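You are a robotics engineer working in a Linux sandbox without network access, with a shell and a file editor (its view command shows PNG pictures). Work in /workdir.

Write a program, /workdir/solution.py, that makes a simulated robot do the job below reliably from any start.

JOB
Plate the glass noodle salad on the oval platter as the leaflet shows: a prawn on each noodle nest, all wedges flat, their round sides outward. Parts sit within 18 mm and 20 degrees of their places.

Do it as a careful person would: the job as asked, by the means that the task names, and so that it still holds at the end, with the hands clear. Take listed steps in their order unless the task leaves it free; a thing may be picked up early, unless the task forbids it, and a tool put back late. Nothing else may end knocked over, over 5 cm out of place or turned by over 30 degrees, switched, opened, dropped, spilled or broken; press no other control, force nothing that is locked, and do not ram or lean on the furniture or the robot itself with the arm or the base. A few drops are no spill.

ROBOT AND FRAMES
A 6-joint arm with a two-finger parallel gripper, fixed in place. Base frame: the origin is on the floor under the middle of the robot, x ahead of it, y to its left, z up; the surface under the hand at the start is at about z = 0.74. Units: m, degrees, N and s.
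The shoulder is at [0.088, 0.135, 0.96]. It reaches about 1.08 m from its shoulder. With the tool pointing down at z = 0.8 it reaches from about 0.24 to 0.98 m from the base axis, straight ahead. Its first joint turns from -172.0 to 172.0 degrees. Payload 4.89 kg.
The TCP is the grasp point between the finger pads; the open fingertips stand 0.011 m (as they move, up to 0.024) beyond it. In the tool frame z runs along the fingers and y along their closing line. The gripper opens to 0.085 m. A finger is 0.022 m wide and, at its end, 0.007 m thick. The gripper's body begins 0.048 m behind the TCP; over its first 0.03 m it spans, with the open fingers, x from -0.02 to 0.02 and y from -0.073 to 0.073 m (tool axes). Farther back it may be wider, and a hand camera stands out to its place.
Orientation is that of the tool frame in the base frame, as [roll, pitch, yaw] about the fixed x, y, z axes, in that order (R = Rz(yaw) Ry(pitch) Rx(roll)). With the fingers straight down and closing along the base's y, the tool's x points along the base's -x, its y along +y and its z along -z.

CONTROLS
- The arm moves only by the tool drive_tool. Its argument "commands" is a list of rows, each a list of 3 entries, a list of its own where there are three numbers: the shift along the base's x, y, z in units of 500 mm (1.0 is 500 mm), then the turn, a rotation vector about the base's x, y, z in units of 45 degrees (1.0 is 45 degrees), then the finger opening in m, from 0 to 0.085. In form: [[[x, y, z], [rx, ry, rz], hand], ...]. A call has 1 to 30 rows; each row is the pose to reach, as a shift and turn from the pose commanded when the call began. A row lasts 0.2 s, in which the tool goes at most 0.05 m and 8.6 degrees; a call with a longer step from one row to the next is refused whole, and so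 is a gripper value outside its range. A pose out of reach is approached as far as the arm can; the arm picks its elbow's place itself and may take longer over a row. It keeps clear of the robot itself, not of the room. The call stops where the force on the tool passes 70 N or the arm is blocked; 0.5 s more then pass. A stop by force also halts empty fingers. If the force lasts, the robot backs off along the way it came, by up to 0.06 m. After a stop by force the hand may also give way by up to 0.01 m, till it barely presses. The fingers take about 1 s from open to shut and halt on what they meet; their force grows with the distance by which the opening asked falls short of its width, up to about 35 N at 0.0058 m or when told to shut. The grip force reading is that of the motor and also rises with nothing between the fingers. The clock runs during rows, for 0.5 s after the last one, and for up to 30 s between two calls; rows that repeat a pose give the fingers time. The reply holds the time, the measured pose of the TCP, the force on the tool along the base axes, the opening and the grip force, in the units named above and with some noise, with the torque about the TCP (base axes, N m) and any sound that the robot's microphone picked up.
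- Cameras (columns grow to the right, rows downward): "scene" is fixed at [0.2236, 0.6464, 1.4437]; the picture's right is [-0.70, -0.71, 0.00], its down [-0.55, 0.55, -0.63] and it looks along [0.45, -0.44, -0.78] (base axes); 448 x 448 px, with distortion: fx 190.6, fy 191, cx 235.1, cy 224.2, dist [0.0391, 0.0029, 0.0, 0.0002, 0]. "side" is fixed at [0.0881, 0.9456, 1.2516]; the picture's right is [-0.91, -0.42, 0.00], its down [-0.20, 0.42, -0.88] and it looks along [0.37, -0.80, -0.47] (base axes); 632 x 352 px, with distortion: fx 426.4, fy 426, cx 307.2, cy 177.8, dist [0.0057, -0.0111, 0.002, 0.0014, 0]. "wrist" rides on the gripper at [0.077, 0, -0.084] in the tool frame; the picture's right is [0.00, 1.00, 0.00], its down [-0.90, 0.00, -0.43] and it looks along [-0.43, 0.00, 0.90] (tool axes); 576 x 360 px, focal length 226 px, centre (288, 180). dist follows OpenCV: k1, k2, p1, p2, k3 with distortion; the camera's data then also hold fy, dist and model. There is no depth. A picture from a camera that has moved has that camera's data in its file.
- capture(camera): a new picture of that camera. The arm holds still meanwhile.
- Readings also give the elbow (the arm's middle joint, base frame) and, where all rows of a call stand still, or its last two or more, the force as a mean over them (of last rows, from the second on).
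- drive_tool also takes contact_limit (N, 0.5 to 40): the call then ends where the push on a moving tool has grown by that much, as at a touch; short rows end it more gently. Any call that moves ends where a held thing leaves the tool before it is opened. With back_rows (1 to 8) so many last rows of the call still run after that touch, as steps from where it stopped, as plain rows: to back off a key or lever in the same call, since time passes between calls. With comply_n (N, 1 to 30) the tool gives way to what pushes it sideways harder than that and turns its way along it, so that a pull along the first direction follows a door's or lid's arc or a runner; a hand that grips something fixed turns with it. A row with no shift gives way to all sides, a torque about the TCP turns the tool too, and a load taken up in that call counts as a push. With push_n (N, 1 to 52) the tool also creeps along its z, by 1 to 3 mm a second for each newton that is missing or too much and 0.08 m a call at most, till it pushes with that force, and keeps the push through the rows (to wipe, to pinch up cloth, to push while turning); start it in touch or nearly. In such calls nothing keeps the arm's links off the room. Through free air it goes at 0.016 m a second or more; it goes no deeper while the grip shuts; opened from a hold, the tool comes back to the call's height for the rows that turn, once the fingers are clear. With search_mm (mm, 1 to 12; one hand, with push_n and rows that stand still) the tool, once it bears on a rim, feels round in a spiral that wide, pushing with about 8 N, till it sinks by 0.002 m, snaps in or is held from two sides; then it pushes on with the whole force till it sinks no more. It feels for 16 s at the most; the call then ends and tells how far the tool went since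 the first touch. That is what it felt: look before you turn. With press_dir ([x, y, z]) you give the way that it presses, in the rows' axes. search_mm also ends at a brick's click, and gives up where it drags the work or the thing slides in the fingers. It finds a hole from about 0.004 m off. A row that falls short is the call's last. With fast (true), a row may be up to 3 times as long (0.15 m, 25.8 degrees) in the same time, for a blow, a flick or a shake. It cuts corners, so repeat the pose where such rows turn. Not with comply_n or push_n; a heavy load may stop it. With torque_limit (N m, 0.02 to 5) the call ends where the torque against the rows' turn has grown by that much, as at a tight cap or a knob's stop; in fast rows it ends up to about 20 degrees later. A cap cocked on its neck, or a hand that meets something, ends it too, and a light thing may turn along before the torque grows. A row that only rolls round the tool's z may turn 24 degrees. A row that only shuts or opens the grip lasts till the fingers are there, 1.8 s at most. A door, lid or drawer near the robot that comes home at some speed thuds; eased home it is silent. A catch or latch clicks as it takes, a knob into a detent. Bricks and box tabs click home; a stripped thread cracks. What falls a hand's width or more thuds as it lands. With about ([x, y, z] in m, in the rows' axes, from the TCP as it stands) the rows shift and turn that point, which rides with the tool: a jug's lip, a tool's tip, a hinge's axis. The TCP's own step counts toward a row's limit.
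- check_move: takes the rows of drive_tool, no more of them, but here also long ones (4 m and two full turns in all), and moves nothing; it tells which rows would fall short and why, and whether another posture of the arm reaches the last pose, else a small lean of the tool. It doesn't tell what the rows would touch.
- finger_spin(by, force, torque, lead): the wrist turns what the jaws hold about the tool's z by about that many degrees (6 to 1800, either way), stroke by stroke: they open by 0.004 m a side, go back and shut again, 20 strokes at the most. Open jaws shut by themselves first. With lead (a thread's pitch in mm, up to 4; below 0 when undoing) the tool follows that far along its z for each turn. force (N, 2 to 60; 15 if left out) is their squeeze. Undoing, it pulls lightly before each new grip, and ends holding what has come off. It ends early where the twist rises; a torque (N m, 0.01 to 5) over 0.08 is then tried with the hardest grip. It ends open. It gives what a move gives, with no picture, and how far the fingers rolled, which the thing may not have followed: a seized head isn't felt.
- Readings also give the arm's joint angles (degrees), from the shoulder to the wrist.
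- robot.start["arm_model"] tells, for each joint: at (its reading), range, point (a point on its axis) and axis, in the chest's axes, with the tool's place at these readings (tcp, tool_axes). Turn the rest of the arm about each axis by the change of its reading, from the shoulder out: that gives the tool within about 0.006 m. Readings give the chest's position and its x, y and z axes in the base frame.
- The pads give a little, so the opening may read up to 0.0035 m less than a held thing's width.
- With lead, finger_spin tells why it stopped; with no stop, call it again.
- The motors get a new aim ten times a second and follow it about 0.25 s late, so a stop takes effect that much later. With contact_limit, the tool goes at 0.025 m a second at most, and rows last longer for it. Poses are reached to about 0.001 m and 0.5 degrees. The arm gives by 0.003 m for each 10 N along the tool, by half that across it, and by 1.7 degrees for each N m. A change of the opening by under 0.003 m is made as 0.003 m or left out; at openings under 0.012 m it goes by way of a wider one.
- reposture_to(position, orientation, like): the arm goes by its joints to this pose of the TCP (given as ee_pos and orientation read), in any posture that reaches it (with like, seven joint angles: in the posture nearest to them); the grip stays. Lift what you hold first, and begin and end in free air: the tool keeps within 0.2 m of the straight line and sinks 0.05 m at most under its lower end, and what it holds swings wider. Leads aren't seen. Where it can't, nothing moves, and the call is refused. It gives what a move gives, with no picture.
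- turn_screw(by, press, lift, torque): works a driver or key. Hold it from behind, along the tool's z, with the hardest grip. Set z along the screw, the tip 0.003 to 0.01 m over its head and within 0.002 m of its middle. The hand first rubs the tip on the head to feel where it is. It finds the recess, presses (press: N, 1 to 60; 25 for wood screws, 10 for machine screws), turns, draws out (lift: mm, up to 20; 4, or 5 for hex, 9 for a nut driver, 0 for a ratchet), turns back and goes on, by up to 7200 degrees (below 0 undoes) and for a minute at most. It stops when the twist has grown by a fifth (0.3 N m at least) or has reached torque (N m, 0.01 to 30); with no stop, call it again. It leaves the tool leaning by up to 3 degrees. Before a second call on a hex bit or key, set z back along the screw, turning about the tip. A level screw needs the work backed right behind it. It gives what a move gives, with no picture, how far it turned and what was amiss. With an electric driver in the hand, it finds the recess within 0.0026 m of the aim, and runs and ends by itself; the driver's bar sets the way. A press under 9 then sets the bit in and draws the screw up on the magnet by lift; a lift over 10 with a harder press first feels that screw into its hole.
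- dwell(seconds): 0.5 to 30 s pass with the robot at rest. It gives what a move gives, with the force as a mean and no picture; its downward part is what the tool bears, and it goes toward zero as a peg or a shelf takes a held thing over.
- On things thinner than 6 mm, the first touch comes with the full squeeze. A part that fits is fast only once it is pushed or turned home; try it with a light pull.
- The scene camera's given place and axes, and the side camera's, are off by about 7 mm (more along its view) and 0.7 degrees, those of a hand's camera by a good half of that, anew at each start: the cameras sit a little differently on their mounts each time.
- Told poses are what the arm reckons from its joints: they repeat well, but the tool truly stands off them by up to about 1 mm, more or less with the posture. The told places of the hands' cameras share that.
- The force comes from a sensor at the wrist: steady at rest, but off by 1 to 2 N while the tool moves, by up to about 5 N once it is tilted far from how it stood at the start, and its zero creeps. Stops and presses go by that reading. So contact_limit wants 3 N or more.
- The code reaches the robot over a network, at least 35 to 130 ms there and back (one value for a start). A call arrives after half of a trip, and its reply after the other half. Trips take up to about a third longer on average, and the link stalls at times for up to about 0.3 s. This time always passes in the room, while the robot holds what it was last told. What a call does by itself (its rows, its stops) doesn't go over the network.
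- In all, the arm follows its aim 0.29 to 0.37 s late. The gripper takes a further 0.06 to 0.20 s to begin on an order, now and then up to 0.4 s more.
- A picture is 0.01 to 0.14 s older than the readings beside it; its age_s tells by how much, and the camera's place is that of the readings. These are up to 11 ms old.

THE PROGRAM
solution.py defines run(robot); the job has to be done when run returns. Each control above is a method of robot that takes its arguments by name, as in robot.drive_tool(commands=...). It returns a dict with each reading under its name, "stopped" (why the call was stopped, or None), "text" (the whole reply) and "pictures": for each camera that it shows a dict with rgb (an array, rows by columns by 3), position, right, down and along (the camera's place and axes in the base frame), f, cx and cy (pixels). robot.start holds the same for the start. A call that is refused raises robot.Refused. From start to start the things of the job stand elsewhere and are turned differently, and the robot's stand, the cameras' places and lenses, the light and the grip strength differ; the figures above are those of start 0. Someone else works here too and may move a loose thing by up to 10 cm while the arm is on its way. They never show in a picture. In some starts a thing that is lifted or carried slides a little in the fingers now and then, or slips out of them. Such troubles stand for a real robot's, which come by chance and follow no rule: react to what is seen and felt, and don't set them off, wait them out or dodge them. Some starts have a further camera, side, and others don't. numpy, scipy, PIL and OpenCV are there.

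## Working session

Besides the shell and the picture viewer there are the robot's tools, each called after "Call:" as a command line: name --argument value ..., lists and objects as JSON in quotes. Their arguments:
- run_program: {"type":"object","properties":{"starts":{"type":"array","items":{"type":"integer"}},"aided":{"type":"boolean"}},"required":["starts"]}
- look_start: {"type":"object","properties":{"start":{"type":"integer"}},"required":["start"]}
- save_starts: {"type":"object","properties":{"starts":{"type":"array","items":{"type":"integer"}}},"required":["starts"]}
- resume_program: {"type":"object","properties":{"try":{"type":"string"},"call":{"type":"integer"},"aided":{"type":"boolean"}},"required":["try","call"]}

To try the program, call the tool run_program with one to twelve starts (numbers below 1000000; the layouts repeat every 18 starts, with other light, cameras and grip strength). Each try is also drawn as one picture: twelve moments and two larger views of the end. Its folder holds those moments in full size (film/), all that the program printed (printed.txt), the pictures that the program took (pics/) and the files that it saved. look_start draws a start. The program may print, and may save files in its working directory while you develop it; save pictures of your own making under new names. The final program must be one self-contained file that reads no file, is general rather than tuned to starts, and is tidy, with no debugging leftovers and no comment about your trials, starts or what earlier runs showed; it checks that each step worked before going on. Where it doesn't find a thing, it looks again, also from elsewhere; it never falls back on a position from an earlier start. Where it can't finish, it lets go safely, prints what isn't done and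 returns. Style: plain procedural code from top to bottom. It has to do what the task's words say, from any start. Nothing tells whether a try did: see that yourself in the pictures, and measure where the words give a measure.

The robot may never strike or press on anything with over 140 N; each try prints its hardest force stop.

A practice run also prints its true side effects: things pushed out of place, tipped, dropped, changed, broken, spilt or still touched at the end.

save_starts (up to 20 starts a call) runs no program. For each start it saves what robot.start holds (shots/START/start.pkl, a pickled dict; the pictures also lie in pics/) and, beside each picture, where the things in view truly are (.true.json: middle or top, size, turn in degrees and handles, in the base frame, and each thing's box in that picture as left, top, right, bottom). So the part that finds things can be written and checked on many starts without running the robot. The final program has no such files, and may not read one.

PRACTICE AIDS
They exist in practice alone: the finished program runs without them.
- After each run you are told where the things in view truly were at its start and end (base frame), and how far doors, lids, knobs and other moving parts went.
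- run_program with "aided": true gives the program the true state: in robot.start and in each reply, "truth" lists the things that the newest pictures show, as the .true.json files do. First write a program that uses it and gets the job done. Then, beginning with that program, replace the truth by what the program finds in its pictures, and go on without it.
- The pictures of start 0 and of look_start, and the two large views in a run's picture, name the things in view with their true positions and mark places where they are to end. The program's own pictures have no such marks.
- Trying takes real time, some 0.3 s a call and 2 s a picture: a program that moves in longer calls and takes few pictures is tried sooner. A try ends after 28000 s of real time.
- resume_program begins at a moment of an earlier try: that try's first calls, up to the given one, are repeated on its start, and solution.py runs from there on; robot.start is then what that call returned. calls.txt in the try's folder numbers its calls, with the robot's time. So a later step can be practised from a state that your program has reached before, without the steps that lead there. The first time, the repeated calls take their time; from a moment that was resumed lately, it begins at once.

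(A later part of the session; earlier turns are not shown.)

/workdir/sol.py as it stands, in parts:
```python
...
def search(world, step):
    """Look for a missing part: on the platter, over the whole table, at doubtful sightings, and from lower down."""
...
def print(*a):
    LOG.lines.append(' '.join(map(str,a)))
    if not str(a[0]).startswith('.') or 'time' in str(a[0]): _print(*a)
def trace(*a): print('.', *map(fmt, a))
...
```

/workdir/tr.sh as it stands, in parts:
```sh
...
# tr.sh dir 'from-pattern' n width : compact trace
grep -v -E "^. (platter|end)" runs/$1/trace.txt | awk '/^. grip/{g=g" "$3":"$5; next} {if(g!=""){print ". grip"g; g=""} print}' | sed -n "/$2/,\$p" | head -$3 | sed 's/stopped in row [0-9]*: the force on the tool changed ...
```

```bash
cd /workdir && cat src/e_parts.py
```

```text
# ---------------------------------------------------------------- finding the parts

LOW = 0.7  # a sighting less sure than this is passed over, and one surer than SURE is not doubted
SURE = 1.25
ON_NEST_BONUS = 0.3  # a prawn stands out less against the noodles
TUMBLED_BONUS = 0.1  # and a tumbled part is only looked for where one is missed
# The outline score from which a part counts as seen.
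CLEAR_FIT = {"nest": 0.17, "prawn": 0.42, "onion": 0.42, "tomato": 0.42, "lime": 0.42, "bowl": 0.35}
CLEAR_FIT_TUMBLED_NEST = 0.24
# The usual ways in which a part lies, as tilts about its x, each with its handicap; and its tilts after a fall.
USUAL_TILTS = {"nest": {0: 0.0, 180: 0.1}, "bowl": {0: 0.0}, "prawn": {0: 0.0, 180: 0.12}}
USUAL_TILTS.update(dict.fromkeys(WEDGES, {0: 0.0, 90: 0.05, -90: 0.15}))
TUMBLED_TILTS = {"nest": range(0, 181, 20), "bowl": (), "prawn": range(0, 181, 30)}
TUMBLED_TILTS.update(dict.fromkeys(WEDGES, (0, 27, 54, 81)))


def make_part(kind, pose, sure):
    """A part at a pose, with its stance: the turn that takes its own frame to one with z up as it lies."""
    R = pose.R @ turn([0, 1, 0], 180) if kind in WEDGES and pose.R[2, 2] < 0 else pose.R
    stance = np.eye(3) if R[2, 2] > 0 else turn([1, 0, 0], 180)
    if abs(R[2, 2]) < LEVEL:
        rise = 90 * round(heading(R[2]) / 90) if kind in WEDGES else heading(R[2])
        stance = turn([1, 0, 0], 90) @ turn(UP, 90 - rise)
    return make_pose(pose.p, R, kind=kind, stance=stance, sure=sure)


def colour_match(kind, colour):
    """How well colours suit a kind of part, from 0 to 1."""
    hue, strength = hue_of(colour)
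    if kind == "tomato":
        return within(hue, 15, np.maximum(39, 25 + 13 * strength), 5) * within(strength, 0.6, 9, 0.3)
    if kind == "prawn":
        return within(hue, 10, 43, 6) * within(strength, 0.2, 0.7, 0.12)
    if kind == "lime":
        return within(hue, 88, 106, 12 + 18 * (hue > 100)) * within(strength, 0.42, 9, 0.15)
    if kind == "bowl":
        return within(hue, 42, 62, 7) * within(strength, 0.7, 9, 0.25)
    if kind == "nest":
        return within(hue, 62, 82, 7) * within(strength, 0.17, 0.5, 0.1)
    return within(colour[..., 1], -0.05, 0.07, 0.06) * within(colour[..., 2], -0.03, 0.22, 0.1)


def likeness(kind, view, pixels):
    """A cheap cue for a kind of part: its colour, and for the pale ones their brightness or their strands."""
    colour = colour_at(view, pixels)
    match = colour_match(kind, colour)
    if kind == "onion":
        return np.clip(1.6 * (colour[..., 0] - colour[..., 2] + 1.5), 0, None)
    if kind == "nest":
        return 2.5 * match * np.linalg.norm(sample(view.broad, pixels), axis=-1)
    return match


def candidates(world, views, kind, points):
    """Points of a raster of 2 mm at which a kind of part may lie."""
    cue, distance = mosaic(views, points, lambda view, pixels: likeness(kind, view, pixels), 2)
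    cue = cv2.GaussianBlur(morph(cue, cv2.MORPH_TOPHAT, 33 if kind in ROUND else 19), (0, 0), 3 if kind in WEDGES else 5)
    peaks = (cue == cv2.dilate(cue, np.ones((11, 11)))) & (cue > 0.14) & (distance < 0.7)
    peaks &= (furniture(world, points, -0.01) == 0) & (local(world.table, points)[..., 0] > world.near - 0.01)
    return points[peaks][np.argsort(-cue[peaks])]


def rough_poses(views, kind, xy, heights, stance):
    """For each height, the best of all turns and of the places round xy, for a part in the given stance."""
    R = turn(UP, np.arange(0, 1 if kind in ROUND and tilt_of(stance) < 1 else 360, 10.0)) @ stance
    steps = 0.0015 * (np.arange(-16, 17) if kind == "nest" and stance[2, 2] < LEVEL else np.arange(-8, 9))
    places = grid(heights, xy[0] + steps, xy[1] + steps)[:, [1, 2, 0]]
    middle = places.mean(0)
    total = 0.0
    for view in views:
        pixels, normals = outline_in(view, outline_of(kind, stance)[::2], np.tile(middle, (len(R), 1)), R)
        shifts = (project(view, places) - project(view, middle)).astype(np.float32)
        found = sample(view.broad, pixels.astype(np.float32)[:, None] + shifts[None, :, None])
        total = total + np.einsum("ypmc,ymc->yp", found, normals.astype(np.float32)) / len(views)
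    poses = []
    for scores, spots in zip(np.split(total, len(heights), axis=1), np.split(places, len(heights))):
        which, where = np.unravel_index(np.argmax(scores), scores.shape)
        poses.append(make_pose(spots[where], R[which], score=float(scores.max())))
    return poses


def settled(world, kind, pose, margin):
    """A level pose lowered onto what is under it, aslant if that is a board's edge; margin widens the boards."""
    sole = SOLE[kind] @ pose.R.T
    plane = np.c_[np.ones(len(sole)), sole[:, :2]]
    height, *slope = linprog([1, 0, 0], -plane, -support(world, pose.p + sole, margin), bounds=(None, None)).x
    normal = unit(UP - at_height(slope, 0.0))
    tilt = turn(np.cross(UP, normal), np.degrees(np.arccos(normal[2])))
    return make_pose(at_height(pose.p, height + SIZE[kind][2] / 2 / normal[2]), tilt @ pose.R)


def ways_to_rest(world, kind, rough):
    """The different poses in which a part may come to rest from its rough poses, each with a handicap."""
    ways = []
    for margin in (0.0, -0.003, 0.003, -0.008, 0.008):
        for pose in rough:
            way = settled(world, kind, pose, margin)
            if all(abs(way.p[2] - old.p[2]) > 0.001 or apart(way.p, old.p) > 0.004 or angle_between(way.R, old.R) > 25
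                   for old, _ in ways):
                ways.append((way, 4 * abs(margin)))
    return ways


def fit_resting(world, views, kind, xy, levels, stance):
    """The best pose of a part near xy that rests on one of the levels or across two of them, or None."""
    uneven = len(levels) > 1 and tilt_of(stance) < 45
    heights = np.array(levels + [np.mean(levels)] * uneven) - (BODY[kind] @ stance[2]).min()
    rough = sorted(rough_poses(views, kind, xy, heights, stance), key=lambda pose: -pose.score)
    if rough[0].score * colour_fit(views, kind, rough[0]) < 0.85 * clear_fit(kind, stance):
        return None
    spin, stereo = 0 if kind in ROUND else 4, len(views) > 1
    fits = []
    for start, handicap in ways_to_rest(world, kind, rough) if uneven else [(pose, 0.0) for pose in rough]:
        lean = 1.5 * (tilt_of(start.R @ stance.T) > 2 and kind != "nest")
        fit = refine(views, outline_of(kind, stance), start, [0.001, 0.001, 0.0003 * stereo, lean, lean, spin], 7)
        fit.score *= 1 - 2 * handicap - 50 * abs(fit.p[2] - start.p[2])
        fit.p[2] = start.p[2]
        fits.append(fit)
    return max(fits, key=lambda pose: pose.score)


def strandedness(view, points):
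    """High for the top of a nest, with its pale strands, and low for its smooth, deep yellow underside."""
    pixels = project(view, points)
    strength = hue_of(np.median(colour_at(view, pixels), axis=0))[1]
    return np.median(np.linalg.norm(sample(view.broad, pixels), axis=-1)) + 2 * (0.42 - strength)


def colour_fit(views, kind, pose):
    """How well the colours inside a part at that pose suit its kind, from 0.25 to 1."""
    standing = is_standing(pose)
    inner = posed(pose, INNER[kind] * [1, 1, 0 if standing else np.sign(pose.R[2, 2])])
    matches = []
    for view in views:
        colour = np.median(colour_at(view, project(view, inner)), axis=0)
        match = colour_match("nest" if kind == "onion" and standing else kind, colour)
        if kind == "onion" and not standing:
            around = colour_at(view, project(view, posed(pose, BODY[kind] * [1.2, 1.4, 1])))
            match *= within(colour[0] - colour[2] - np.percentile(around[:, 0] - around[:, 2], 60), 0.12, 9, 0.12)
        matches.append(match)
    face = 1.0
    if kind == "nest" and not standing:
        strands = np.mean([strandedness(view, inner) for view in views])
        face = within(strands, 0.22, 9, 0.1) if is_upright(pose) else within(strands, -9, 0.18, 0.1)
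    return min(1.0, 0.25 + 0.5 * face * (max(matches) + np.mean(matches)))


def clear_fit(kind, R):
    return CLEAR_FIT_TUMBLED_NEST if kind == "nest" and R[2, 2] < LEVEL else CLEAR_FIT[kind]


def shape_fit(views, kind, pose):
    """How clearly the views show the outline of a part at that pose; from 1 up it is taken to be there.

    Edges that all run one way, as those of a board or a finger, count for nothing.
    """
    model = outline_of(kind, pose.R)
    shapes = []
    for view in views:
        pixels, normals = (values[0] for values in outline_in(view, model, pose.p[None], pose.R[None]))
        votes = (sample(view.sharp, pixels) * normals).sum(-1)
        crosswise = (votes.sum() - np.linalg.norm(votes @ unit(normals))) / (1 - np.linalg.norm(normals.sum(0)))
        shapes.append(min(votes.sum(), 1.15 * crosswise))
    return np.mean(shapes) / clear_fit(kind, pose.R)


def levels_round(world, point):
    """The heights of the surfaces that a part at about this point may rest on."""
    heights = support(world, np.r_[point[None], point + ring(0.015, 0.0, 12), point + ring(0.032, 0.0, 24)])
    known = world.table.p[2] + np.array([0.0, LEAF_HEIGHT, BOARD_HEIGHT])
    return [float(level) for level in known if (np.abs(heights - level) < 1e-7).any()] or [float(heights[0])]


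def identify(world, views, kind, point, levels):
    """The part of that kind near the point, if it lies in one of the usual ways, or None."""
    near = [view for view in views if in_sight(world, view, point)]
    distances = np.array([np.linalg.norm(view.at - point) for view in near])
    near = [near[k] for k in np.argsort(distances)[:3] if distances[k] < 1.6 * distances.min()]
    best = None
    for tilt, handicap in USUAL_TILTS[kind].items() if near else ():
        pose = fit_resting(world, near, kind, point, levels, turn([1, 0, 0], tilt))
        if pose is not None:
            part = make_part(kind, pose, shape_fit(near, kind, pose) * colour_fit(near, kind, pose) - handicap)
            part.sure += ON_NEST_BONUS * any(rides_on(part, nest) for nest in world.parts)
            best = part if best is None or part.sure > best.sure else best
        if best is not None and best.sure > SURE and kind != "prawn":
            break
    return best if best is not None and best.sure > LOW else None


def can_rest(world, kind, pose, others):
    """Whether a part could stay at that pose: not sunk into its support, its middle between the points that bear it."""
    body = posed(pose, BODY[kind])
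    borne = body[body[:, 2] < np.maximum(support(world, body, 0.003), parts_height(others, body, 0.003)) + 0.004]
    return (len(borne) > 0 and ((borne - pose.p) @ COMPASS.T).max(0).min() > -0.003
            and (body[:, 2] - support(world, body, -0.004)).min() > -0.004)


def identify_tumbled(world, views, kind, point, others):
    """The part of that kind near the point, in any pose in which its support and the others may hold it, or None."""
    around = np.r_[point[None], point + ring(0.015, 0.0, 12)]
    floors = support(world, around)
    levels = np.arange(floors.min(), max(floors.max(), parts_height(others, around, 0.005).max()) + 0.003, 0.005)
    rough = []
    for tilt in TUMBLED_TILTS[kind]:
        for hinge in range(0, 1 if kind in ROUND or tilt % 180 == 0 else 360, 30):
            stance = turn([1, 0, 0], tilt) @ turn(UP, hinge)
            rough += rough_poses(views, kind, point, levels - (BODY[kind] @ stance[2]).min(), stance)
    rough.sort(key=lambda pose: -pose.score * colour_fit(views, kind, pose))
    parts = []
    for start in rough[:8]:
        pose = refine(views, outline_of(kind, start.R), start, [0.001, 0.001, 0.002, 7, 7, 7], 14)
        sure = shape_fit(views, kind, pose) * colour_fit(views, kind, pose) + TUMBLED_BONUS
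        if sure > LOW and can_rest(world, kind, pose, others):
            parts.append(make_part(kind, pose, sure))
    return max(parts, key=lambda part: part.sure, default=None)


def spots_for(world, views, kind, middle, radius, level):
    """The places within a radius of a point at which a kind of part may rest on that level."""
    steps = np.arange(-radius - 0.03, radius + 0.03, 0.002)
    points = sheet(make_pose(at_height(middle, level + SIZE[kind][2] - 0.003), np.eye(3)), steps, steps)
    return [spot for spot in candidates(world, views, kind, points) if apart(spot, middle) < radius + 0.01]


def surest(sightings):
    """Of sightings that exclude one another, the surest."""
    parts = []
    for part in sorted(filter(None, sightings), key=lambda part: -part.sure):
        if not any(clashes(part, other) for other in parts):
            parts.append(part)
    return parts


def find_parts(world, views, middle, radius, expected=()):
    """The parts that the views show within a radius of a point; expected ones are looked for where they last were."""
    nest_top = world.platter.p[2] + SIZE["nest"][2]
    found = []
    for kind, on_nest in [(kind, False) for kind in SIZE] + [("prawn", True)]:
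        spots = spots_for(world, views, kind, middle, radius, nest_top if on_nest else world.table.p[2] + 0.005)
        spots += [part.p for part in expected if part.kind == kind and (part.p[2] > nest_top) == on_nest
                  and all(apart(part.p, spot) > 0.008 for spot in spots)]
        for spot in spots:
            size = oval_size(local(world.platter, spot))
            if size < 1 or size > RIM and not on_nest:
                found.append(identify(world, views, kind, spot, [nest_top] if on_nest else levels_round(world, spot)))
    return surest(found)


def clashes(a, b):
    """Whether two parts would fill the same space, so that only one of them can be there."""
    _, width, height = np.add(SIZE[a.kind], SIZE[b.kind]) / 2
    return apart(a.p, b.p) < 0.75 * width and abs(a.p[2] - b.p[2]) < height - 0.005 + 0.01 * (a.kind == b.kind)


def rides_on(part, nest):
    return nest.kind == "nest" and apart(part.p, nest.p) < 0.02 and part.p[2] > nest.p[2] + 0.012


def is_covered(part, others):
    return any(apart(other.p, part.p) < 0.022 and other.p[2] > part.p[2] + 0.01 for other in others)


def is_upright(part):
    return part.R[2, 2] >= LEVEL


def is_standing(part):
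    return abs(part.R[2, 2]) < LEVEL
```

```bash
cd /workdir && grep -n "did not come up" runs/017_start7/trace.txt; grep -v -E "^. (platter|end)" runs/017_start7/trace.txt | grep -n -B16 -A14 "tomato did not come up" | cut -c1-230; tail -3 runs/017_start7/trace.txt; ls runs/017_start7
```

```text
398:The tomato did not come up.
427:The tomato did not come up.
370-. look64 tomato[514, 395, 756] y-154 t0 s1.98 err[1, 1, 0],0,t0
371-. plan tomato cost 1.3 width 0.0250 entry 0.0380 snug False lean 0 rel [0.0005, -0.0001, 0.0197] goal [0.5133, 0.1557, 0.753] 
372-. down None [0.0227, 0.3464, 0.0] [0.6, 0.7, 0.0]
373-. grip 0.0246 0.0243 [0.1]
374-. grip 0.0242 0.0243 [0.0]
375-. grip 0.0238 0.0243 [0.9]
376-. grip 0.0234 0.024 [1.4]
377-. held tomato None f1.4 true [1.6, 1.2, 0.7] y0 t0
378-. held tomato None f1.5 true [1.3, -1.0, 0.3] y0 t1
379-. placed [-0.3635, -0.0588, 0.0] None [0.5, 1.3, -0.1] 1.1
380-. look65 tomato[514, 157, 752] y87 t0 s1.68 err[2, -1, 0],-0,t0 | tomato[546, 213, 752] y141 t0 s1.04 err[8, -3, -12],-1,t27 | nest[575, 185, 759] y0 t0 s1.79 err[3, 0, 0],-0,t0 | prawn[574, 126, 779] y-48 t0 s1.48 err[2, 0, 0
381-. step ('tomato', 0.026, -0.06, 180) 1 1617.1
382-. look66 tomato[544, 215, 752] y142 t0 s0.75 err[6, -1, -12],-0,t27 | nest[576, 185, 759] y0 t0 s1.53 err[4, 0, 0],-0,t0 | tomato[515, 158, 752] y87 t0 s1.66 err[3, 0, 0],-0,t0
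383-. plan tomato cost 1.3 width 0.0250 entry 0.0380 snug False lean 0 rel [0.0005, -0.0001, 0.0197] goal [0.5099, 0.1038, 0.753] 
384-. short stopped in row 8: the force on the tool changed by as much as was asked; the commanded pose now lies on the row's line, as far along as the tool got [0.5464, 0.2126, 0.7818] [0.3, 0.4, 1.2] 0.0381 0.1 1637.5 [-0.0006, 
385-. down None [-0.2874, -0.9046, 10.6] [0.5, 0.8, -0.3]
386:The tomato did not come up.
387-. look67 tomato[539, 217, 763] y140 t21 s1.09 err[1, 1, -1],-2,t27 | nest[574, 185, 759] y0 t0 s1.37 err[2, 0, 0],-0,t0 | tomato[514, 158, 752] y87 t0 s1.65 err[2, 0, 0],-0,t0
388-. look68 tomato[539, 217, 765] y140 t25 s1.21 err[1, 1, 1],-2,t27 | nest[575, 185, 759] y0 t0 s1.68 err[3, 0, 0],-0,t0 | tomato[514, 157, 752] y87 t0 s1.59 err[2, -1, 0],-0,t0 | onion[633, 200, 752] y-94 t0 s1.74 err[2, 0, 0],
389-. step ('tomato', 0.026, -0.06, 180) 2 1654.0
390-. look69 tomato[539, 217, 764] y140 t25 s1.06 err[1, 1, 0],-2,t27 | nest[575, 185, 759] y0 t0 s1.25 err[3, 0, 0],-0,t0 | lime[500, 189, 752] y25 t0 s0.71 | lime[534, 161, 756] y-94 t90 s0.76 | tomato[514, 157, 752] y87 t0 s1.5
391-. plan tomato cost 4.3 width 0.0250 entry 0.0380 snug False lean 25 rel [0.0005, -0.0001, 0.0197] goal [0.5099, 0.1038, 0.753] 
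392-. down None [0.3608, -0.1486, 0.4597] [1.4, 1.1, 0.2]
393-. grip 0.0246 0.025 [0.8]
394-. grip 0.0242 0.0243 [1.2]
395-. grip 0.0238 0.024 [1.5]
396-. held tomato None f1.3 true [-2.3, -0.1, 2.0] y-9 t21
397-. held tomato None f1.3 true [-2.1, -0.2, 2.8] y-1 t38
398-. short stopped in row 17: the force on the tool changed by as much as was asked; the commanded pose now lies on the row's line, as far along as the tool got [0.5106, 0.1044, 0.7748] [0.1, 0.2, -0.1] 0.024 1.1 1698.5 [-0.0007,
399-. placed [0.6792, 0.1941, 1.682] stopped in row 17: the force on the tool changed by as much as was asked; the commanded pose now lies on the row's line, as far along as the tool got [0.1, 0.2, -0.1] 1.1
400-. look70 tomato[512, 101, 752] y87 t0 s1.76 err[2, -1, 0],-0,t0 | tomato[514, 157, 752] y87 t0 s1.83 err[2, -1, 0],-0,t0 | prawn[573, 126, 779] y-46 t0 s1.47 err[1, 0, 0],8,t0 | prawn[568, 68, 779] y-12 t0 s1.48 err[2, -1, 0],
401-. step ('tomato', 0.078, -0.056, 180) 1 1705.2
402-. look71 tomato[376, 443, 752] y-76 t20 s1.62 err[3, 0, 2],1,t19
403-. plan tomato cost 1.8 width 0.0250 entry 0.0380 snug False lean 20 rel [0.0005, -0.0001, 0.0222] goal [0.5106, 0.0517, 0.753] 
404-. down None [-0.2584, 0.27, -0.2478] [0.3, 0.5, 0.1]
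405-. grip 0.0246 0.025 [0.7]
406-. grip 0.0242 0.0237 [0.0]
407-. grip 0.0238 0.0237 [0.1]
408-. grip 0.0234 0.0237 [0.0]
409-. grip 0.023 0.0227 [0.2]
410-. grip 0.0226 0.0227 [0.1]
411-. grip 0.0222 0.0221 [0.3]
412-. grip 0.0218 0.0221 [0.0]
413-. grip 0.0214 0.0211 [0.3]
414:The tomato did not come up.
415-. look72 tomato[379, 445, 747] y-76 t0 s1.62 err[3, 1, 1],-0,t0
416-. look73 tomato[379, 444, 747] y-76 t0 s1.58 err[3, 0, 1],-0,t0
417-. step ('tomato', 0.078, -0.056, 180) 2 1773.8
418-. look74 tomato[379, 445, 747] y-76 t0 s1.71 err[3, 1, 1],0,t0
419-. plan tomato cost 9.4 width 0.0250 entry 0.0380 snug True lean 0 rel [0.0005, -0.0001, 0.0279] goal [0.5106, 0.0517, 0.753] 
420-. down None [-0.1868, -0.647, -1.3] [0.8, 0.3, 0.4]
421-. grip 0.0246 0.0253 [0.6]
422-. grip 0.0242 0.025 [1.1]
423-. grip 0.0238 0.0243 [1.4]
424-. held tomato None f1.0 true [2.7, -1.6, 1.2] y-0 t1
425-. held tomato None f1.0 true [0.5, 0.6, 1.4] y0 t0
426-. placed [0.2198, 0.1835, 0.6] None [0.2, 0.2, 1.2] 0.8
427-. look75 tomato[511, 51, 752] y86 t0 s1.53 err[1, 0, 0],0,t0 | tomato[510, 100, 752] y86 t0 s0.98 err[0, -2, 0],-1,t0 | prawn[567, 69, 779] y-8 t0 s1.61 err[1, 0, 0],7,t0
428-. step ('lime', 0.118, 0.022, -90) 1 1822.5
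. end ('bowl', -0.115, 0.0, 0) [-1.15e+02 -1.00e-01] 0 0 1.54 1
. time 2179.0 real 1973
Not done: the prawn at (-0.058, 0.0) on the platter.
calls.txt
film
film.png
log.pkl
pics
printed.txt
solution.py
trace.txt
```

```bash
cd /workdir && grep -v -E "^. (platter|end)" runs/017_start5/trace.txt | awk '/^. grip/{g=g" "$3":"$4":"$5; next} {if(g!=""){print ". grip"g; g=""} print}' | grep -n -B4 -A2 "grip 0.0246" | cut -c1-220 | head -90
```

```text
107-. step ('tomato', -0.078, -0.056, 180) 1 615.1
108-. look22 tomato[377, 106, 746] y92 t0 s1.81 err[1, 0, 0],0,t0
109-. plan tomato cost 1.3 width 0.0250 entry 0.0380 snug False lean 0 rel [0.0005, -0.0001, 0.0197] goal [0.4913, 0.1068, 0.7528] 
110-. down None [0.5292, 0.1964, 0.2] [-0.1, -0.1, -0.4]
111:. grip 0.0246:0.0244:[0.1] 0.0242:0.0244:[0.0] 0.0238:0.0239:[1.2]
112-. held tomato None f1.1 true [-0.5, 0.5, -0.1] y-0 t0
113-. held tomato None f1.0 true [-0.5, 0.2, 0.3] y0 t1
--
116-. step ('tomato', -0.026, -0.06, 180) 1 658.0
117-. look24 tomato[453, 281, 756] y-107 t0 s1.97 err[1, 1, 0],0,t0 | tomato[529, 281, 756] y-73 t0 s1.80 err[1, 1, 0],0,t0
118-. plan tomato cost 1.3 width 0.0250 entry 0.0380 snug False lean 0 rel [0.0005, -0.0001, 0.0197] goal [0.4893, 0.0547, 0.7528] 
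119-. down None [0.1457, 0.3211, -0.2] [-0.2, 0.1, -0.6]
120:. grip 0.0246:0.0244:[0.0] 0.0242:0.0244:[0.1] 0.0238:0.0239:[0.8] 0.0234:0.0237:[0.1] 0.023:0.0228:[0.0] 0.0226:0.0228:[0.1] 0.0222:0.0221:[0.0] 0.0218:0.0221:[0.0] 0.0214:0.0221:[0.0]
121-The tomato did not come up.
122-. look25 tomato[456, 280, 756] y-106 t0 s1.23 err[3, 0, 0],1,t0 | tomato[529, 281, 756] y-73 t0 s1.82 err[1, 1, 0],-0,t0
123-. step ('tomato', -0.026, -0.06, 180) 2 724.9
124-. look26 tomato[456, 280, 756] y-106 t0 s1.32 err[3, 0, 0],1,t0 | tomato[529, 281, 756] y-72 t0 s1.81 err[1, 1, 0],1,t0
125-. plan tomato cost 4.3 width 0.0250 entry 0.0380 snug False lean 0 rel [0.0005, -0.0001, 0.0197] goal [0.4893, 0.0547, 0.7528] 
126-. down None [-0.3283, -0.4963, -0.9] [0.5, -0.2, -0.4]
127:. grip 0.0246:0.0248:[0.0] 0.0242:0.0239:[0.0] 0.0238:0.0239:[0.1] 0.0234:0.0239:[0.1] 0.023:0.0228:[0.0] 0.0226:0.0228:[0.1] 0.0222:0.0221:[0.1] 0.0218:0.0221:[0.1] 0.0214:0.0221:[0.0]
128-The tomato did not come up.
129-. look27 tomato[458, 280, 756] y-105 t0 s1.23 err[3, 1, 0],1,t0 | tomato[529, 281, 756] y-73 t0 s1.80 err[1, 1, 0],-0,t0
--
154-. step ('tomato', -0.026, -0.06, 180) 6 975.1
155-. look33 tomato[529, 281, 756] y-73 t0 s1.96 err[1, 1, 0],0,t0 | tomato[602, 312, 756] y10 t0 s2.01 err[1, 0, 0],0,t0
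156-. plan tomato cost 1.4 width 0.0250 entry 0.0380 snug False lean 0 rel [0.0005, -0.0001, 0.0197] goal [0.5193, 0.3408, 0.7568] STAGE
157-. down None [0.0707, 0.5913, -0.3] [0.2, -0.7, -0.3]
158:. grip 0.0246:0.0244:[0.4] 0.0242:0.0244:[0.1] 0.0238:0.0239:[1.2]
159-. held tomato None f1.1 true [-0.8, -0.6, 0.1] y-0 t0
160-. held tomato None f1.0 true [-0.4, -0.5, -0.4] y0 t0
--
163-. step ('tomato', -0.026, -0.06, 180) 7 1020.3
164-. look35 tomato[602, 312, 756] y10 t0 s1.99 err[1, 0, 0],-0,t0
165-. plan tomato cost 1.4 width 0.0250 entry 0.0380 snug False lean 0 rel [0.0005, -0.0001, 0.0197] goal [0.5795, 0.2811, 0.7568] STAGE
166-. down None [-0.506, -0.2641, -0.3] [0.0, -0.2, -0.9]
167:. grip 0.0246:0.0244:[0.4] 0.0242:0.0244:[0.1] 0.0238:0.0239:[1.2]
168-. held tomato None f1.2 true [0.6, 0.0, -0.6] y0 t0
169-. held tomato None f1.3 true [0.5, -0.2, -0.2] y0 t0
--
172-. step ('tomato', -0.026, -0.06, 180) 8 1064.9
173-. look37 tomato[580, 281, 756] y0 t0 s1.91 err[1, 0, 0],0,t0
174-. plan tomato cost 1.4 width 0.0250 entry 0.0380 snug False lean 0 rel [0.0005, -0.0001, 0.0197] goal [0.3987, 0.4754, 0.7468] STAGE
175-. down None [-0.0464, -0.1223, -0.3] [0.4, -0.5, -0.5]
176:. grip 0.0246:0.0248:[0.0] 0.0242:0.0244:[0.9] 0.0238:0.0244:[0.6]
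177-. held tomato None f0.8 true [1.3, 0.5, -0.6] y0 t0
178-. held tomato None f1.2 true [1.8, 0.5, -0.1] y0 t0
--
181-. step ('tomato', -0.026, -0.06, 180) 9 1110.1
182-. look39 tomato[521, 341, 756] y-60 t0 s2.01 err[1, 1, 0],-0,t0
183-. plan tomato cost 1.4 width 0.0250 entry 0.0380 snug False lean 0 rel [0.0005, -0.0001, 0.0197] goal [0.4442, 0.3555, 0.7568] STAGE
184-. down None [-0.5309, -0.0589, 0.3] [0.2, -0.7, -0.7]
185:. grip 0.0246:0.0244:[0.0] 0.0242:0.0244:[0.0] 0.0238:0.0239:[0.8] 0.0234:0.0232:[0.0] 0.023:0.0232:[0.0] 0.0226:0.0223:[0.0] 0.0222:0.0223:[0.1] 0.0218:0.0212:[0.1] 0.0214:0.0212:[0.1]
186-The tomato did not come up.
187-. look40 tomato[524, 342, 756] y-60 t0 s1.17 err[4, 2, 0],0,t0
188-. step ('tomato', -0.026, -0.06, 180) 10 1180.6
189-. look41 tomato[524, 342, 756] y-60 t0 s1.17 err[4, 2, 0],0,t0
190-. plan tomato cost 4.4 width 0.0250 entry 0.0380 snug False lean 0 rel [0.0005, -0.0001, 0.0197] goal [0.4442, 0.3555, 0.7568] STAGE
191-. down None [0.5885, -0.0866, 0.3] [0.7, -0.4, -1.0]
192:. grip 0.0246:0.0248:[0.0] 0.0242:0.0239:[0.1] 0.0238:0.0239:[0.1] 0.0234:0.0228:[0.1] 0.023:0.0228:[0.0] 0.0226:0.0228:[0.0] 0.0222:0.0221:[0.1] 0.0218:0.0221:[0.1] 0.0214:0.0207:[0.0]
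193-The tomato did not come up.
194-. look42 tomato[526, 344, 756] y-59 t0 s1.22 err[3, 2, 0],1,t0
--
205-. step ('tomato', -0.026, -0.06, 180) 12 1299.1
206-. look45 tomato[452, 359, 756] y-61 t0 s1.22 err[4, 1, 0],-0,t0
207-. plan tomato cost 1.4 width 0.0250 entry 0.0380 snug False lean 0 rel [0.0005, -0.0001, 0.0197] goal [0.4745, 0.2807, 0.7568] STAGE
208-. down None [-0.2208, 0.0539, -0.3] [0.4, -1.1, -1.4]
209:. grip 0.0246:0.0248:[0.1] 0.0242:0.0248:[0.1] 0.0238:0.0237:[0.0] 0.0234:0.0237:[0.1] 0.023:0.0228:[0.1] 0.0226:0.0228:[0.1] 0.0222:0.0228:[0.1] 0.0218:0.0216:[0.0] 0.0214:0.0216:[0.1]
210-The tomato did not come up.
211-. look46 tomato[454, 361, 756] y-61 t0 s1.13 err[4, 2, 0],0,t0
212-. step ('tomato', 0.026, -0.06, 180) 1 1370.2
213-. look47 tomato[454, 361, 756] y-61 t0 s1.22 err[4, 2, 0],0,t0
214-. plan tomato cost 4.3 width 0.0250 entry 0.0380 snug False lean 0 rel [0.0005, -0.0001, 0.0197] goal [0.4912, 0.0028, 0.7528] 
215-. down None [0.3293, 0.6189, 0.1] [0.4, -0.7, -1.2]
216:. grip 0.0246:0.0248:[0.1] 0.0242:0.0248:[0.1] 0.0238:0.0237:[0.1] 0.0234:0.0237:[0.1] 0.023:0.0228:[0.0] 0.0226:0.0228:[0.1] 0.0222:0.0228:[0.0] 0.0218:0.0216:[0.1] 0.0214:0.0216:[0.1]
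217-The tomato did not come up.
218-. look48 tomato[457, 362, 756] y-61 t0 s1.17 err[4, 1, 0],0,t0
--
247-. step ('tomato', 0.026, -0.06, 180) 5 1672.8
248-. look58 tomato[446, 288, 767] y75 t90 s1.46 err[2, 3, 7],180,t90
249-. plan tomato cost 8.0 width 0.0250 entry 0.0380 snug False lean 30 rel [0.0001, 0.0, 0.0202] goal [0.5193, 0.3408, 0.7691] STAGE
250-. down None [0.18, 0.2979, 0.0896] [-1.4, -1.1, -2.1]
251:. grip 0.0246:0.0253:[0.0] 0.0242:0.0239:[0.0] 0.0238:0.0239:[0.0] 0.0234:0.0232:[0.1] 0.023:0.0232:[0.0] 0.0226:0.0232:[0.0] 0.0222:0.0221:[0.1] 0.0218:0.0221:[0.0] 0.0214:0.0212:[0.0]
252-The tomato did not come up.
253-. look59 tomato[444, 281, 762] y75 t90 s0.93 err[2, 3, 2],-180,t90
--
312-. step ('tomato', 0.078, -0.056, 180) 1 2195.7
313-. look79 tomato[471, 300, 756] y88 t0 s1.04 err[-2, 3, 0],180,t180
314-. plan tomato cost 4.3 width 0.0250 entry 0.0380 snug False lean 0 rel [0.0005, -0.0001, 0.0197] goal [0.4971, -0.0491, 0.7528] 
315-. down None [0.6172, 0.2666, 0.4] [-0.3, -0.9, -1.3]
316:. grip 0.0246:0.0244:[0.1] 0.0242:0.0244:[0.1] 0.0238:0.0237:[0.1] 0.0234:0.0237:[0.1] 0.023:0.0228:[0.1] 0.0226:0.0228:[0.0] 0.0222:0.0228:[0.0] 0.0218:0.0216:[0.1] 0.0214:0.0216:[0.0]
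```

```bash
cd /workdir && cat > t43.py <<'E'
# outcome by final grip force and steps past first contact
import glob,re,sys,collections,numpy as np
G=[]
for f in sorted(sum((glob.glob(f'runs/{a}*/trace.txt') for a in sys.argv[1:]),[])):
    cur=None
    for l in open(f):
        if l.startswith('. plan'):
            a=l.split(); cur=dict(run=f.split('/')[1],kind=a[2],w=float(a[6]),seq=[],held=[],fail='',drop=False,lean=int(a[12])); G.append(cur)
        elif cur and l.startswith('. grip'):
            v=eval(l[l.index('['):]); cur['seq'].append((float(l.split()[2]),float(np.median(v))))
        elif cur and l.startswith('. held'): cur['held'].append(float(re.search(r' f([-\d.]+)',l).group(1)))
        elif cur and 'DROP' in l: cur['drop']=True
        elif cur and 'did not come up' in l: cur['fail']='up'
        elif cur and 'did not get' in l: cur['fail']='way'
for kind in ('nest','prawn','onion','tomato','lime'):
    g=[c for c in G if c['kind']==kind and c['seq'] and c['held'] and not c['drop'] and not (kind in('tomato','lime','onion') and c['w']>.03)]
    print(kind,len(g))
    for lo,hi in ((0,.6),(.6,.85),(.85,1.05),(1.05,1.4),(1.4,9)):
        h=[c for c in g if lo<=c['seq'][-1][1]<hi]
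        print('  ',lo,hi,len(h),[(c['run'][1:3]+'/'+c['run'][9:],c['fail']) for c in h if c['fail']])
E
python t43.py 011 013 014 015 016 017
```

```text
nest 114
   0 0.6 1 []
   0.6 0.85 18 []
   0.85 1.05 17 [('14/22', 'way')]
   1.05 1.4 20 [('14/22', 'way'), ('14/34', 'up')]
   1.4 9 58 [('17/3', 'up')]
prawn 82
   0 0.6 11 [('14/22', 'way')]
   0.6 0.85 23 [('14/22', 'way'), ('14/22', 'way'), ('14/22', 'way'), ('14/33', 'up')]
   0.85 1.05 20 []
   1.05 1.4 18 []
   1.4 9 10 []
onion 96
   0 0.6 0 []
   0.6 0.85 6 [('14/28', 'up')]
   0.85 1.05 11 []
   1.05 1.4 25 []
   1.4 9 54 []
tomato 87
   0 0.6 1 [('11/35', 'up')]
   0.6 0.85 6 []
   0.85 1.05 24 [('14/25', 'up')]
   1.05 1.4 37 []
   1.4 9 19 []
lime 47
   0 0.6 0 []
   0.6 0.85 2 []
   0.85 1.05 11 []
   1.05 1.4 13 []
   1.4 9 21 []
```

```bash
cd /workdir && grep -v -E "^. (platter|end|look|down|short|stock)" runs/014_start22/trace.txt | awk '/^. grip/{g=g" "$5; last=$3; next} {if(g!=""){print ". grip"g" @"last; g=""} print}' | sed 's/stopped in row [0-9]*: the force on the tool changed[^[]*/TOUCH /; s/ entry.*lean/ lean/; s/ rel.*goal/ goal/' | cut -c1-110 | head -90
```

```text
. touch [0.4128, 0.4535, 0.7702] [-2.6, -1.9, 8.3] TOUCH 
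. calibrated [0.4128, 0.4532, 0.7461] 138.1837 [1.9748, 0.1499, 11.1284, 5.8557, -3.1747, -0.0033] 874
. table [45.1688, -0.2261, 0.5697, -0.6565, 0.7494] boards ['[0.305, 0.2305]', '[0.308, 0.19]'] leaflet [0.543
. step ('nest', -0.058, 0.0, 0) 1 69.5
. plan nest cost 1.7 width 0.0518 lean 0 goal [0.3696, 0.4918, 0.7596] 
. grip [0.5] [1.8] @0.0506
. held nest None f2.5 true [-2.1, 0.0, 0.7] y8 t0
. held nest None f1.5 true [-2.8, -0.4, 0.8] y9 t0
. placed [0.5192, -0.3449, 0.5] None [-0.5, 0.1, -0.6] 1.6
. step ('nest', 0.0, 0.0, 0) 1 135.4
. plan nest cost 1.7 width 0.0518 lean 0 goal [0.4128, 0.4532, 0.7596] 
. grip [0.9] @0.051
. held nest None f0.9 true [-1.1, 0.1, -1.3] y-35 t0
. held nest 0.33 f0.1 []
. placed [0.0, 0.2, -0.2739] None [-0.3, 0.8, -0.1] 0.1
The nest did not get to its place.
. step ('nest', 0.0, 0.0, 0) 2 173.7
The nest is not where it seemed to be.
. step ('nest', 0.0, 0.0, 0) 3 182.0
. plan nest cost 1.7 width 0.0520 lean 16 goal [0.4128, 0.4532, 0.7596] 
. grip [1.4] @0.0512
. held nest None f0.7 true [-1.1, 0.2, -0.6] y-142 t17
. held nest None f0.9 true [-1.1, 0.5, -0.9] y-142 t2
. placed [0.3103, -0.0539, 0.1847] None [-0.5, 0.8, -0.7] 1.1
. step ('nest', 0.058, 0.0, 0) 1 216.0
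Looking for another nest.
The nest is not where it seemed to be.
. step ('nest', 0.058, 0.0, 0) 2 276.2
Looking for another nest.
The nest is not where it seemed to be.
. step ('nest', 0.058, 0.0, 0) 3 339.7
Looking for another nest.
. plan nest cost 1.7 width 0.0518 lean 22 goal [0.456, 0.4145, 0.7596] 
. grip [1.2] @0.051
. held nest None f0.9 true [-2.4, -0.8, -2.4] y163 t100
. held nest None f1.5 true [-2.3, -1.6, -2.8] y147 t122
. placed [0.5196, -0.2506, 0.6284] None [-0.3, -0.5, 0.2] 0.0
The nest did not get to its place.
. step ('nest', 0.058, 0.0, 0) 4 485.0
Looking for another nest.
. step ('prawn', 0.058, 0.0, 80) 1 515.1
. plan prawn cost 2.1 width 0.0398 lean 0 goal [0.4593, 0.4147, 0.7791] 
. grip [0.0] [0.0] [0.0] [0.8] @0.0386
. held prawn None f1.0 true [-0.5, 0.4, 0.1] y-1 t0
. held prawn None f1.1 true [-0.2, 0.9, -0.6] y-1 t6
. placed [0.2197, 0.2635, 21.7533] TOUCH [0.0, -0.3, -0.3] 0.8
The prawn did not get to its place.
. step ('prawn', 0.058, 0.0, 80) 2 596.4
. plan prawn cost 2.2 width 0.0398 lean 0 goal [0.456, 0.4145, 0.7791] 
. grip [0.0] [0.1] [0.1] [0.5] [0.8] @0.0382
. held prawn None f0.4 true [0.9, -0.2, 0.6] y1 t180
. held prawn None f0.4 true [1.0, -0.0, -0.3] y2 t175
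. placed [0.8723, 0.6533, 20.8533] TOUCH [-0.7, -0.1, -0.4] 1.5
The prawn did not get to its place.
. step ('prawn', 0.058, 0.0, 80) 3 654.4
. plan prawn cost 2.8 width 0.0396 lean 0 goal [0.456, 0.4145, 0.7791] 
. grip [0.0] [0.0] [0.0] [0.5] [0.6] @0.038
. held prawn None f0.5 true [0.1, 0.3, 0.2] y-1 t0
. held prawn None f0.6 true [-0.3, 0.6, -0.7] y-2 t16
. placed [-0.0004, -0.4434, 22.1] TOUCH [-0.4, -0.7, 0.3] 0.5
The prawn did not get to its place.
. step ('prawn', 0.058, 0.0, 80) 4 724.5
. plan prawn cost 2.8 width 0.0398 lean 0 goal [0.456, 0.4145, 0.7791] 
. grip [0.1] [0.1] [0.0] [0.7] [0.4] @0.0382
. held prawn None f1.0 true [-0.7, 0.4, -0.2] y-1 t0
. held prawn None f1.0 true [-0.5, 0.6, -0.3] y-1 t3
. placed [-0.4269, -0.3841, 20.4] TOUCH [-0.7, -0.4, 0.1] 0.7
The prawn did not get to its place.
. step ('prawn', 0.058, 0.0, 80) 5 797.6
Looking for another prawn.
. step ('prawn', 0.0, 0.0, 40) 1 997.4
Looking for another prawn.
The prawn is not where it seemed to be.
. step ('prawn', 0.0, 0.0, 40) 2 1058.1
Looking for another prawn.
The prawn is not where it seemed to be.
. step ('prawn', 0.0, 0.0, 40) 3 1119.6
The prawn is not where it seemed to be.
. step ('prawn', 0.0, 0.0, 40) 4 1128.8
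Looking for another prawn.
The prawn is not where it seemed to be.
. step ('prawn', 0.0, 0.0, 40) 5 1188.1
Looking for another prawn.
. step ('prawn', -0.058, 0.0, 0) 1 1378.3
Looking for another prawn.
The prawn is not where it seemed to be.
. step ('prawn', -0.058, 0.0, 0) 2 1436.8
Looking for another prawn.
. step ('prawn', -0.058, 0.0, 0) 7 1638.6
Looking for another prawn.
```

```bash
cd /workdir && cat >> t43.py <<'E'
print('dips')
for c in G:
    f=[x[1] for x in c['seq']]
    k=[i for i in range(len(f)-1) if f[i]>=.45 and f[i+1]<.25]
    if k and f[k[0]]<.8: print(c['run'],c['kind'],round(c['w']*1e3,1),'lean',c['lean'],f,c['fail'])
E
python t43.py 014 015 016 017 | sed -n '/dips/,$p' | cut -c1-150
```

```text
dips
014_start19 onion 21.0 lean 0 [0.6, 0.0, 1.6] 
014_start19 onion 21.0 lean 0 [0.5, 0.1, 1.8] 
014_start19 tomato 25.0 lean 0 [0.6, 0.1, 1.2] 
014_start20 prawn 39.6 lean 0 [0.1, 0.1, 0.1, 0.1, 0.0, 0.6, 0.0, 0.8] 
014_start20 onion 21.0 lean 0 [0.6, 0.1, 1.4] 
014_start20 onion 21.0 lean 0 [0.5, 0.1, 1.4] 
014_start20 tomato 25.0 lean 0 [0.5, 0.1, 1.1] 
014_start23 tomato 25.0 lean 0 [0.5, 0.0, 1.1] 
014_start25 nest 52.0 lean 0 [0.7, 0.1, 0.6, 1.7] 
014_start25 onion 21.0 lean 0 [0.5, 0.0, 1.2] 
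014_start28 tomato 25.0 lean 35 [0.7, 0.0, 1.2] 
014_start29 tomato 25.0 lean 0 [0.5, 0.2, 1.6] 
014_start31 tomato 25.0 lean 0 [0.7, 0.2, 1.2] 
014_start31 tomato 25.0 lean 0 [0.7, 0.1, 0.9] 
014_start32 onion 21.0 lean 0 [0.7, 0.0, 1.7] 
014_start32 onion 21.0 lean 0 [0.7, 0.2, 1.8] 
014_start32 tomato 25.0 lean 0 [0.5, 0.1, 1.0] 
014_start33 nest 52.0 lean 0 [0.7, 0.2, 1.3] 
014_start34 tomato 25.0 lean 0 [0.5, 0.0, 0.8] 
016_start4 prawn 39.8 lean 35 [0.1, 0.1, 0.1, 0.5, 0.2, 1.6] 
016_start4 nest 52.0 lean 0 [0.1, 0.1, 0.1, 0.6, 0.0, 1.1, 1.0] 
017_start1 tomato 25.0 lean 0 [0.5, 0.0, 1.4] 
017_start2 prawn 39.8 lean 0 [0.1, 0.0, 0.1, 0.7, 0.1, 1.6] 
017_start3 onion 21.0 lean 0 [0.6, 0.1, 1.3] way
017_start3 tomato 25.0 lean 0 [0.6, 0.0, 1.2] 
017_start3 tomato 46.0 lean 4 [0.4, 0.0, 0.0, 0.5, 0.2, 0.4, 0.0, 0.6, 0.1] up
017_start3 lime 38.0 lean 0 [0.0, 0.0, 0.0, 0.5, 0.0, 1.0] 
017_start3 tomato 46.0 lean 3 [0.0, 0.8, 0.6, 0.1, 0.0, 0.1, 0.5, 0.3, 0.8] up
017_start3 onion 21.0 lean 0 [0.6, 0.1, 1.5] 
017_start5 nest 52.0 lean 0 [0.7, 0.5, 0.1, 0.1, 1.0, 0.8] 
017_start5 onion 21.0 lean 0 [0.6, 0.1, 1.9] way
017_start5 lime 19.0 lean 0 [0.6, 0.2, 1.8] 
017_start6 nest 52.0 lean 0 [0.1, 0.0, 0.7, 0.2, 1.2, 2.0] way
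017_start6 nest 51.8 lean 0 [0.5, 0.1, 0.8, 1.9] 
017_start7 onion 21.0 lean 0 [0.5, 0.0, 1.5] 
017_start7 tomato 25.0 lean 20 [0.7, 0.0, 0.1, 0.0, 0.2, 0.1, 0.3, 0.0, 0.3] up
017_start7 lime 19.0 lean 0 [0.6, 0.1, 1.3] way
```

```bash
cd /workdir && grep -n -E "DROP|not |Looking|step \('(prawn|nest)" runs/017_start7/trace.txt | cut -c1-150 | head -60; grep "^. end" runs/017_start7/trace.txt | cut -c1-100 | head -7
```

```text
6:. step ('nest', -0.058, 0.0, 0) 1 63.7
14:. DROP nest [0.5913, 0.1316, 0.8316] [-0.007, 0.0194, 0.0856]
17:The nest did not get to its place.
20:. step ('nest', -0.058, 0.0, 0) 2 140.7
33:. step ('nest', 0.0, 0.0, 0) 1 184.9
46:. step ('nest', 0.058, 0.0, 0) 1 234.2
58:. step ('prawn', 0.058, 0.0, 80) 1 275.9
72:. step ('prawn', 0.0, 0.0, 40) 1 327.5
82:. DROP prawn [0.5464, 0.0128, 0.8308] [0.1145, -0.0177, 0.0848]
85:The prawn did not get to its place.
89:. step ('prawn', 0.0, 0.0, 40) 2 386.4
103:. step ('prawn', 0.0, 0.0, 40) 3 453.6
117:. step ('prawn', -0.058, 0.0, 0) 1 506.3
129:. step ('prawn', -0.058, 0.0, 0) 2 555.2
139:. DROP prawn [0.573, -0.2193, 0.8306] [0.3444, 0.0237, 0.0846]
142:The prawn did not get to its place.
145:. step ('prawn', -0.058, 0.0, 0) 3 613.2
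161:. step ('prawn', -0.058, 0.0, 0) 4 694.8
175:. step ('prawn', -0.058, 0.0, 0) 5 748.4
190:. step ('prawn', -0.058, 0.0, 0) 6 804.8
203:. step ('prawn', -0.058, 0.0, 0) 7 854.4
215:. step ('prawn', -0.058, 0.0, 0) 8 899.0
229:. step ('prawn', -0.058, 0.0, 0) 9 956.6
242:. step ('prawn', -0.058, 0.0, 0) 10 1010.9
253:. DROP prawn [0.5488, -0.2721, 0.8309] [0.3986, 0.0029, 0.0849]
256:The prawn did not get to its place.
259:. step ('prawn', -0.058, 0.0, 0) 11 1074.8
273:. step ('prawn', -0.058, 0.0, 0) 12 1135.3
295:. DROP onion [0.6374, 0.2234, 0.8317] [-0.1015, 0.0595, 0.0857]
300:The onion did not get to its place.
368:. DROP tomato [0.5275, 0.2002, 0.8321] [-0.0713, -0.0486, 0.0861]
371:The tomato did not get to its place.
376:The tomato is not where it seemed to be.
398:The tomato did not come up.
427:The tomato did not come up.
450:. DROP lime [0.5741, -0.1526, 0.8322] [0.2778, 0.0205, 0.0862]
453:The lime did not get to its place.
475:. DROP lime [0.7421, -0.1126, 0.8339] [0.2271, 0.1856, 0.0879]
478:The lime did not get to its place.
. end ('nest', -0.058, 0.0, 0) [-54.7   0.4] 0 0 1.5 2
. end ('nest', 0.0, 0.0, 0) [-0.   1.6] 0 0 1.63 1
. end ('nest', 0.058, 0.0, 0) [58.7 -0.6] 0 0 1.61 1
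. end ('prawn', 0.058, 0.0, 80) [57.2 -0.1] -4 0 1.53 1
. end ('prawn', 0.0, 0.0, 40) [0.3 0.7] 6 0 1.29 3
. end ('onion', -0.078, 0.056, 0) [-77.5  55.9] 0 0 1.62 2
. end ('onion', -0.026, 0.06, 0) [-26.7  60.1] 0 0 1.73 1
```

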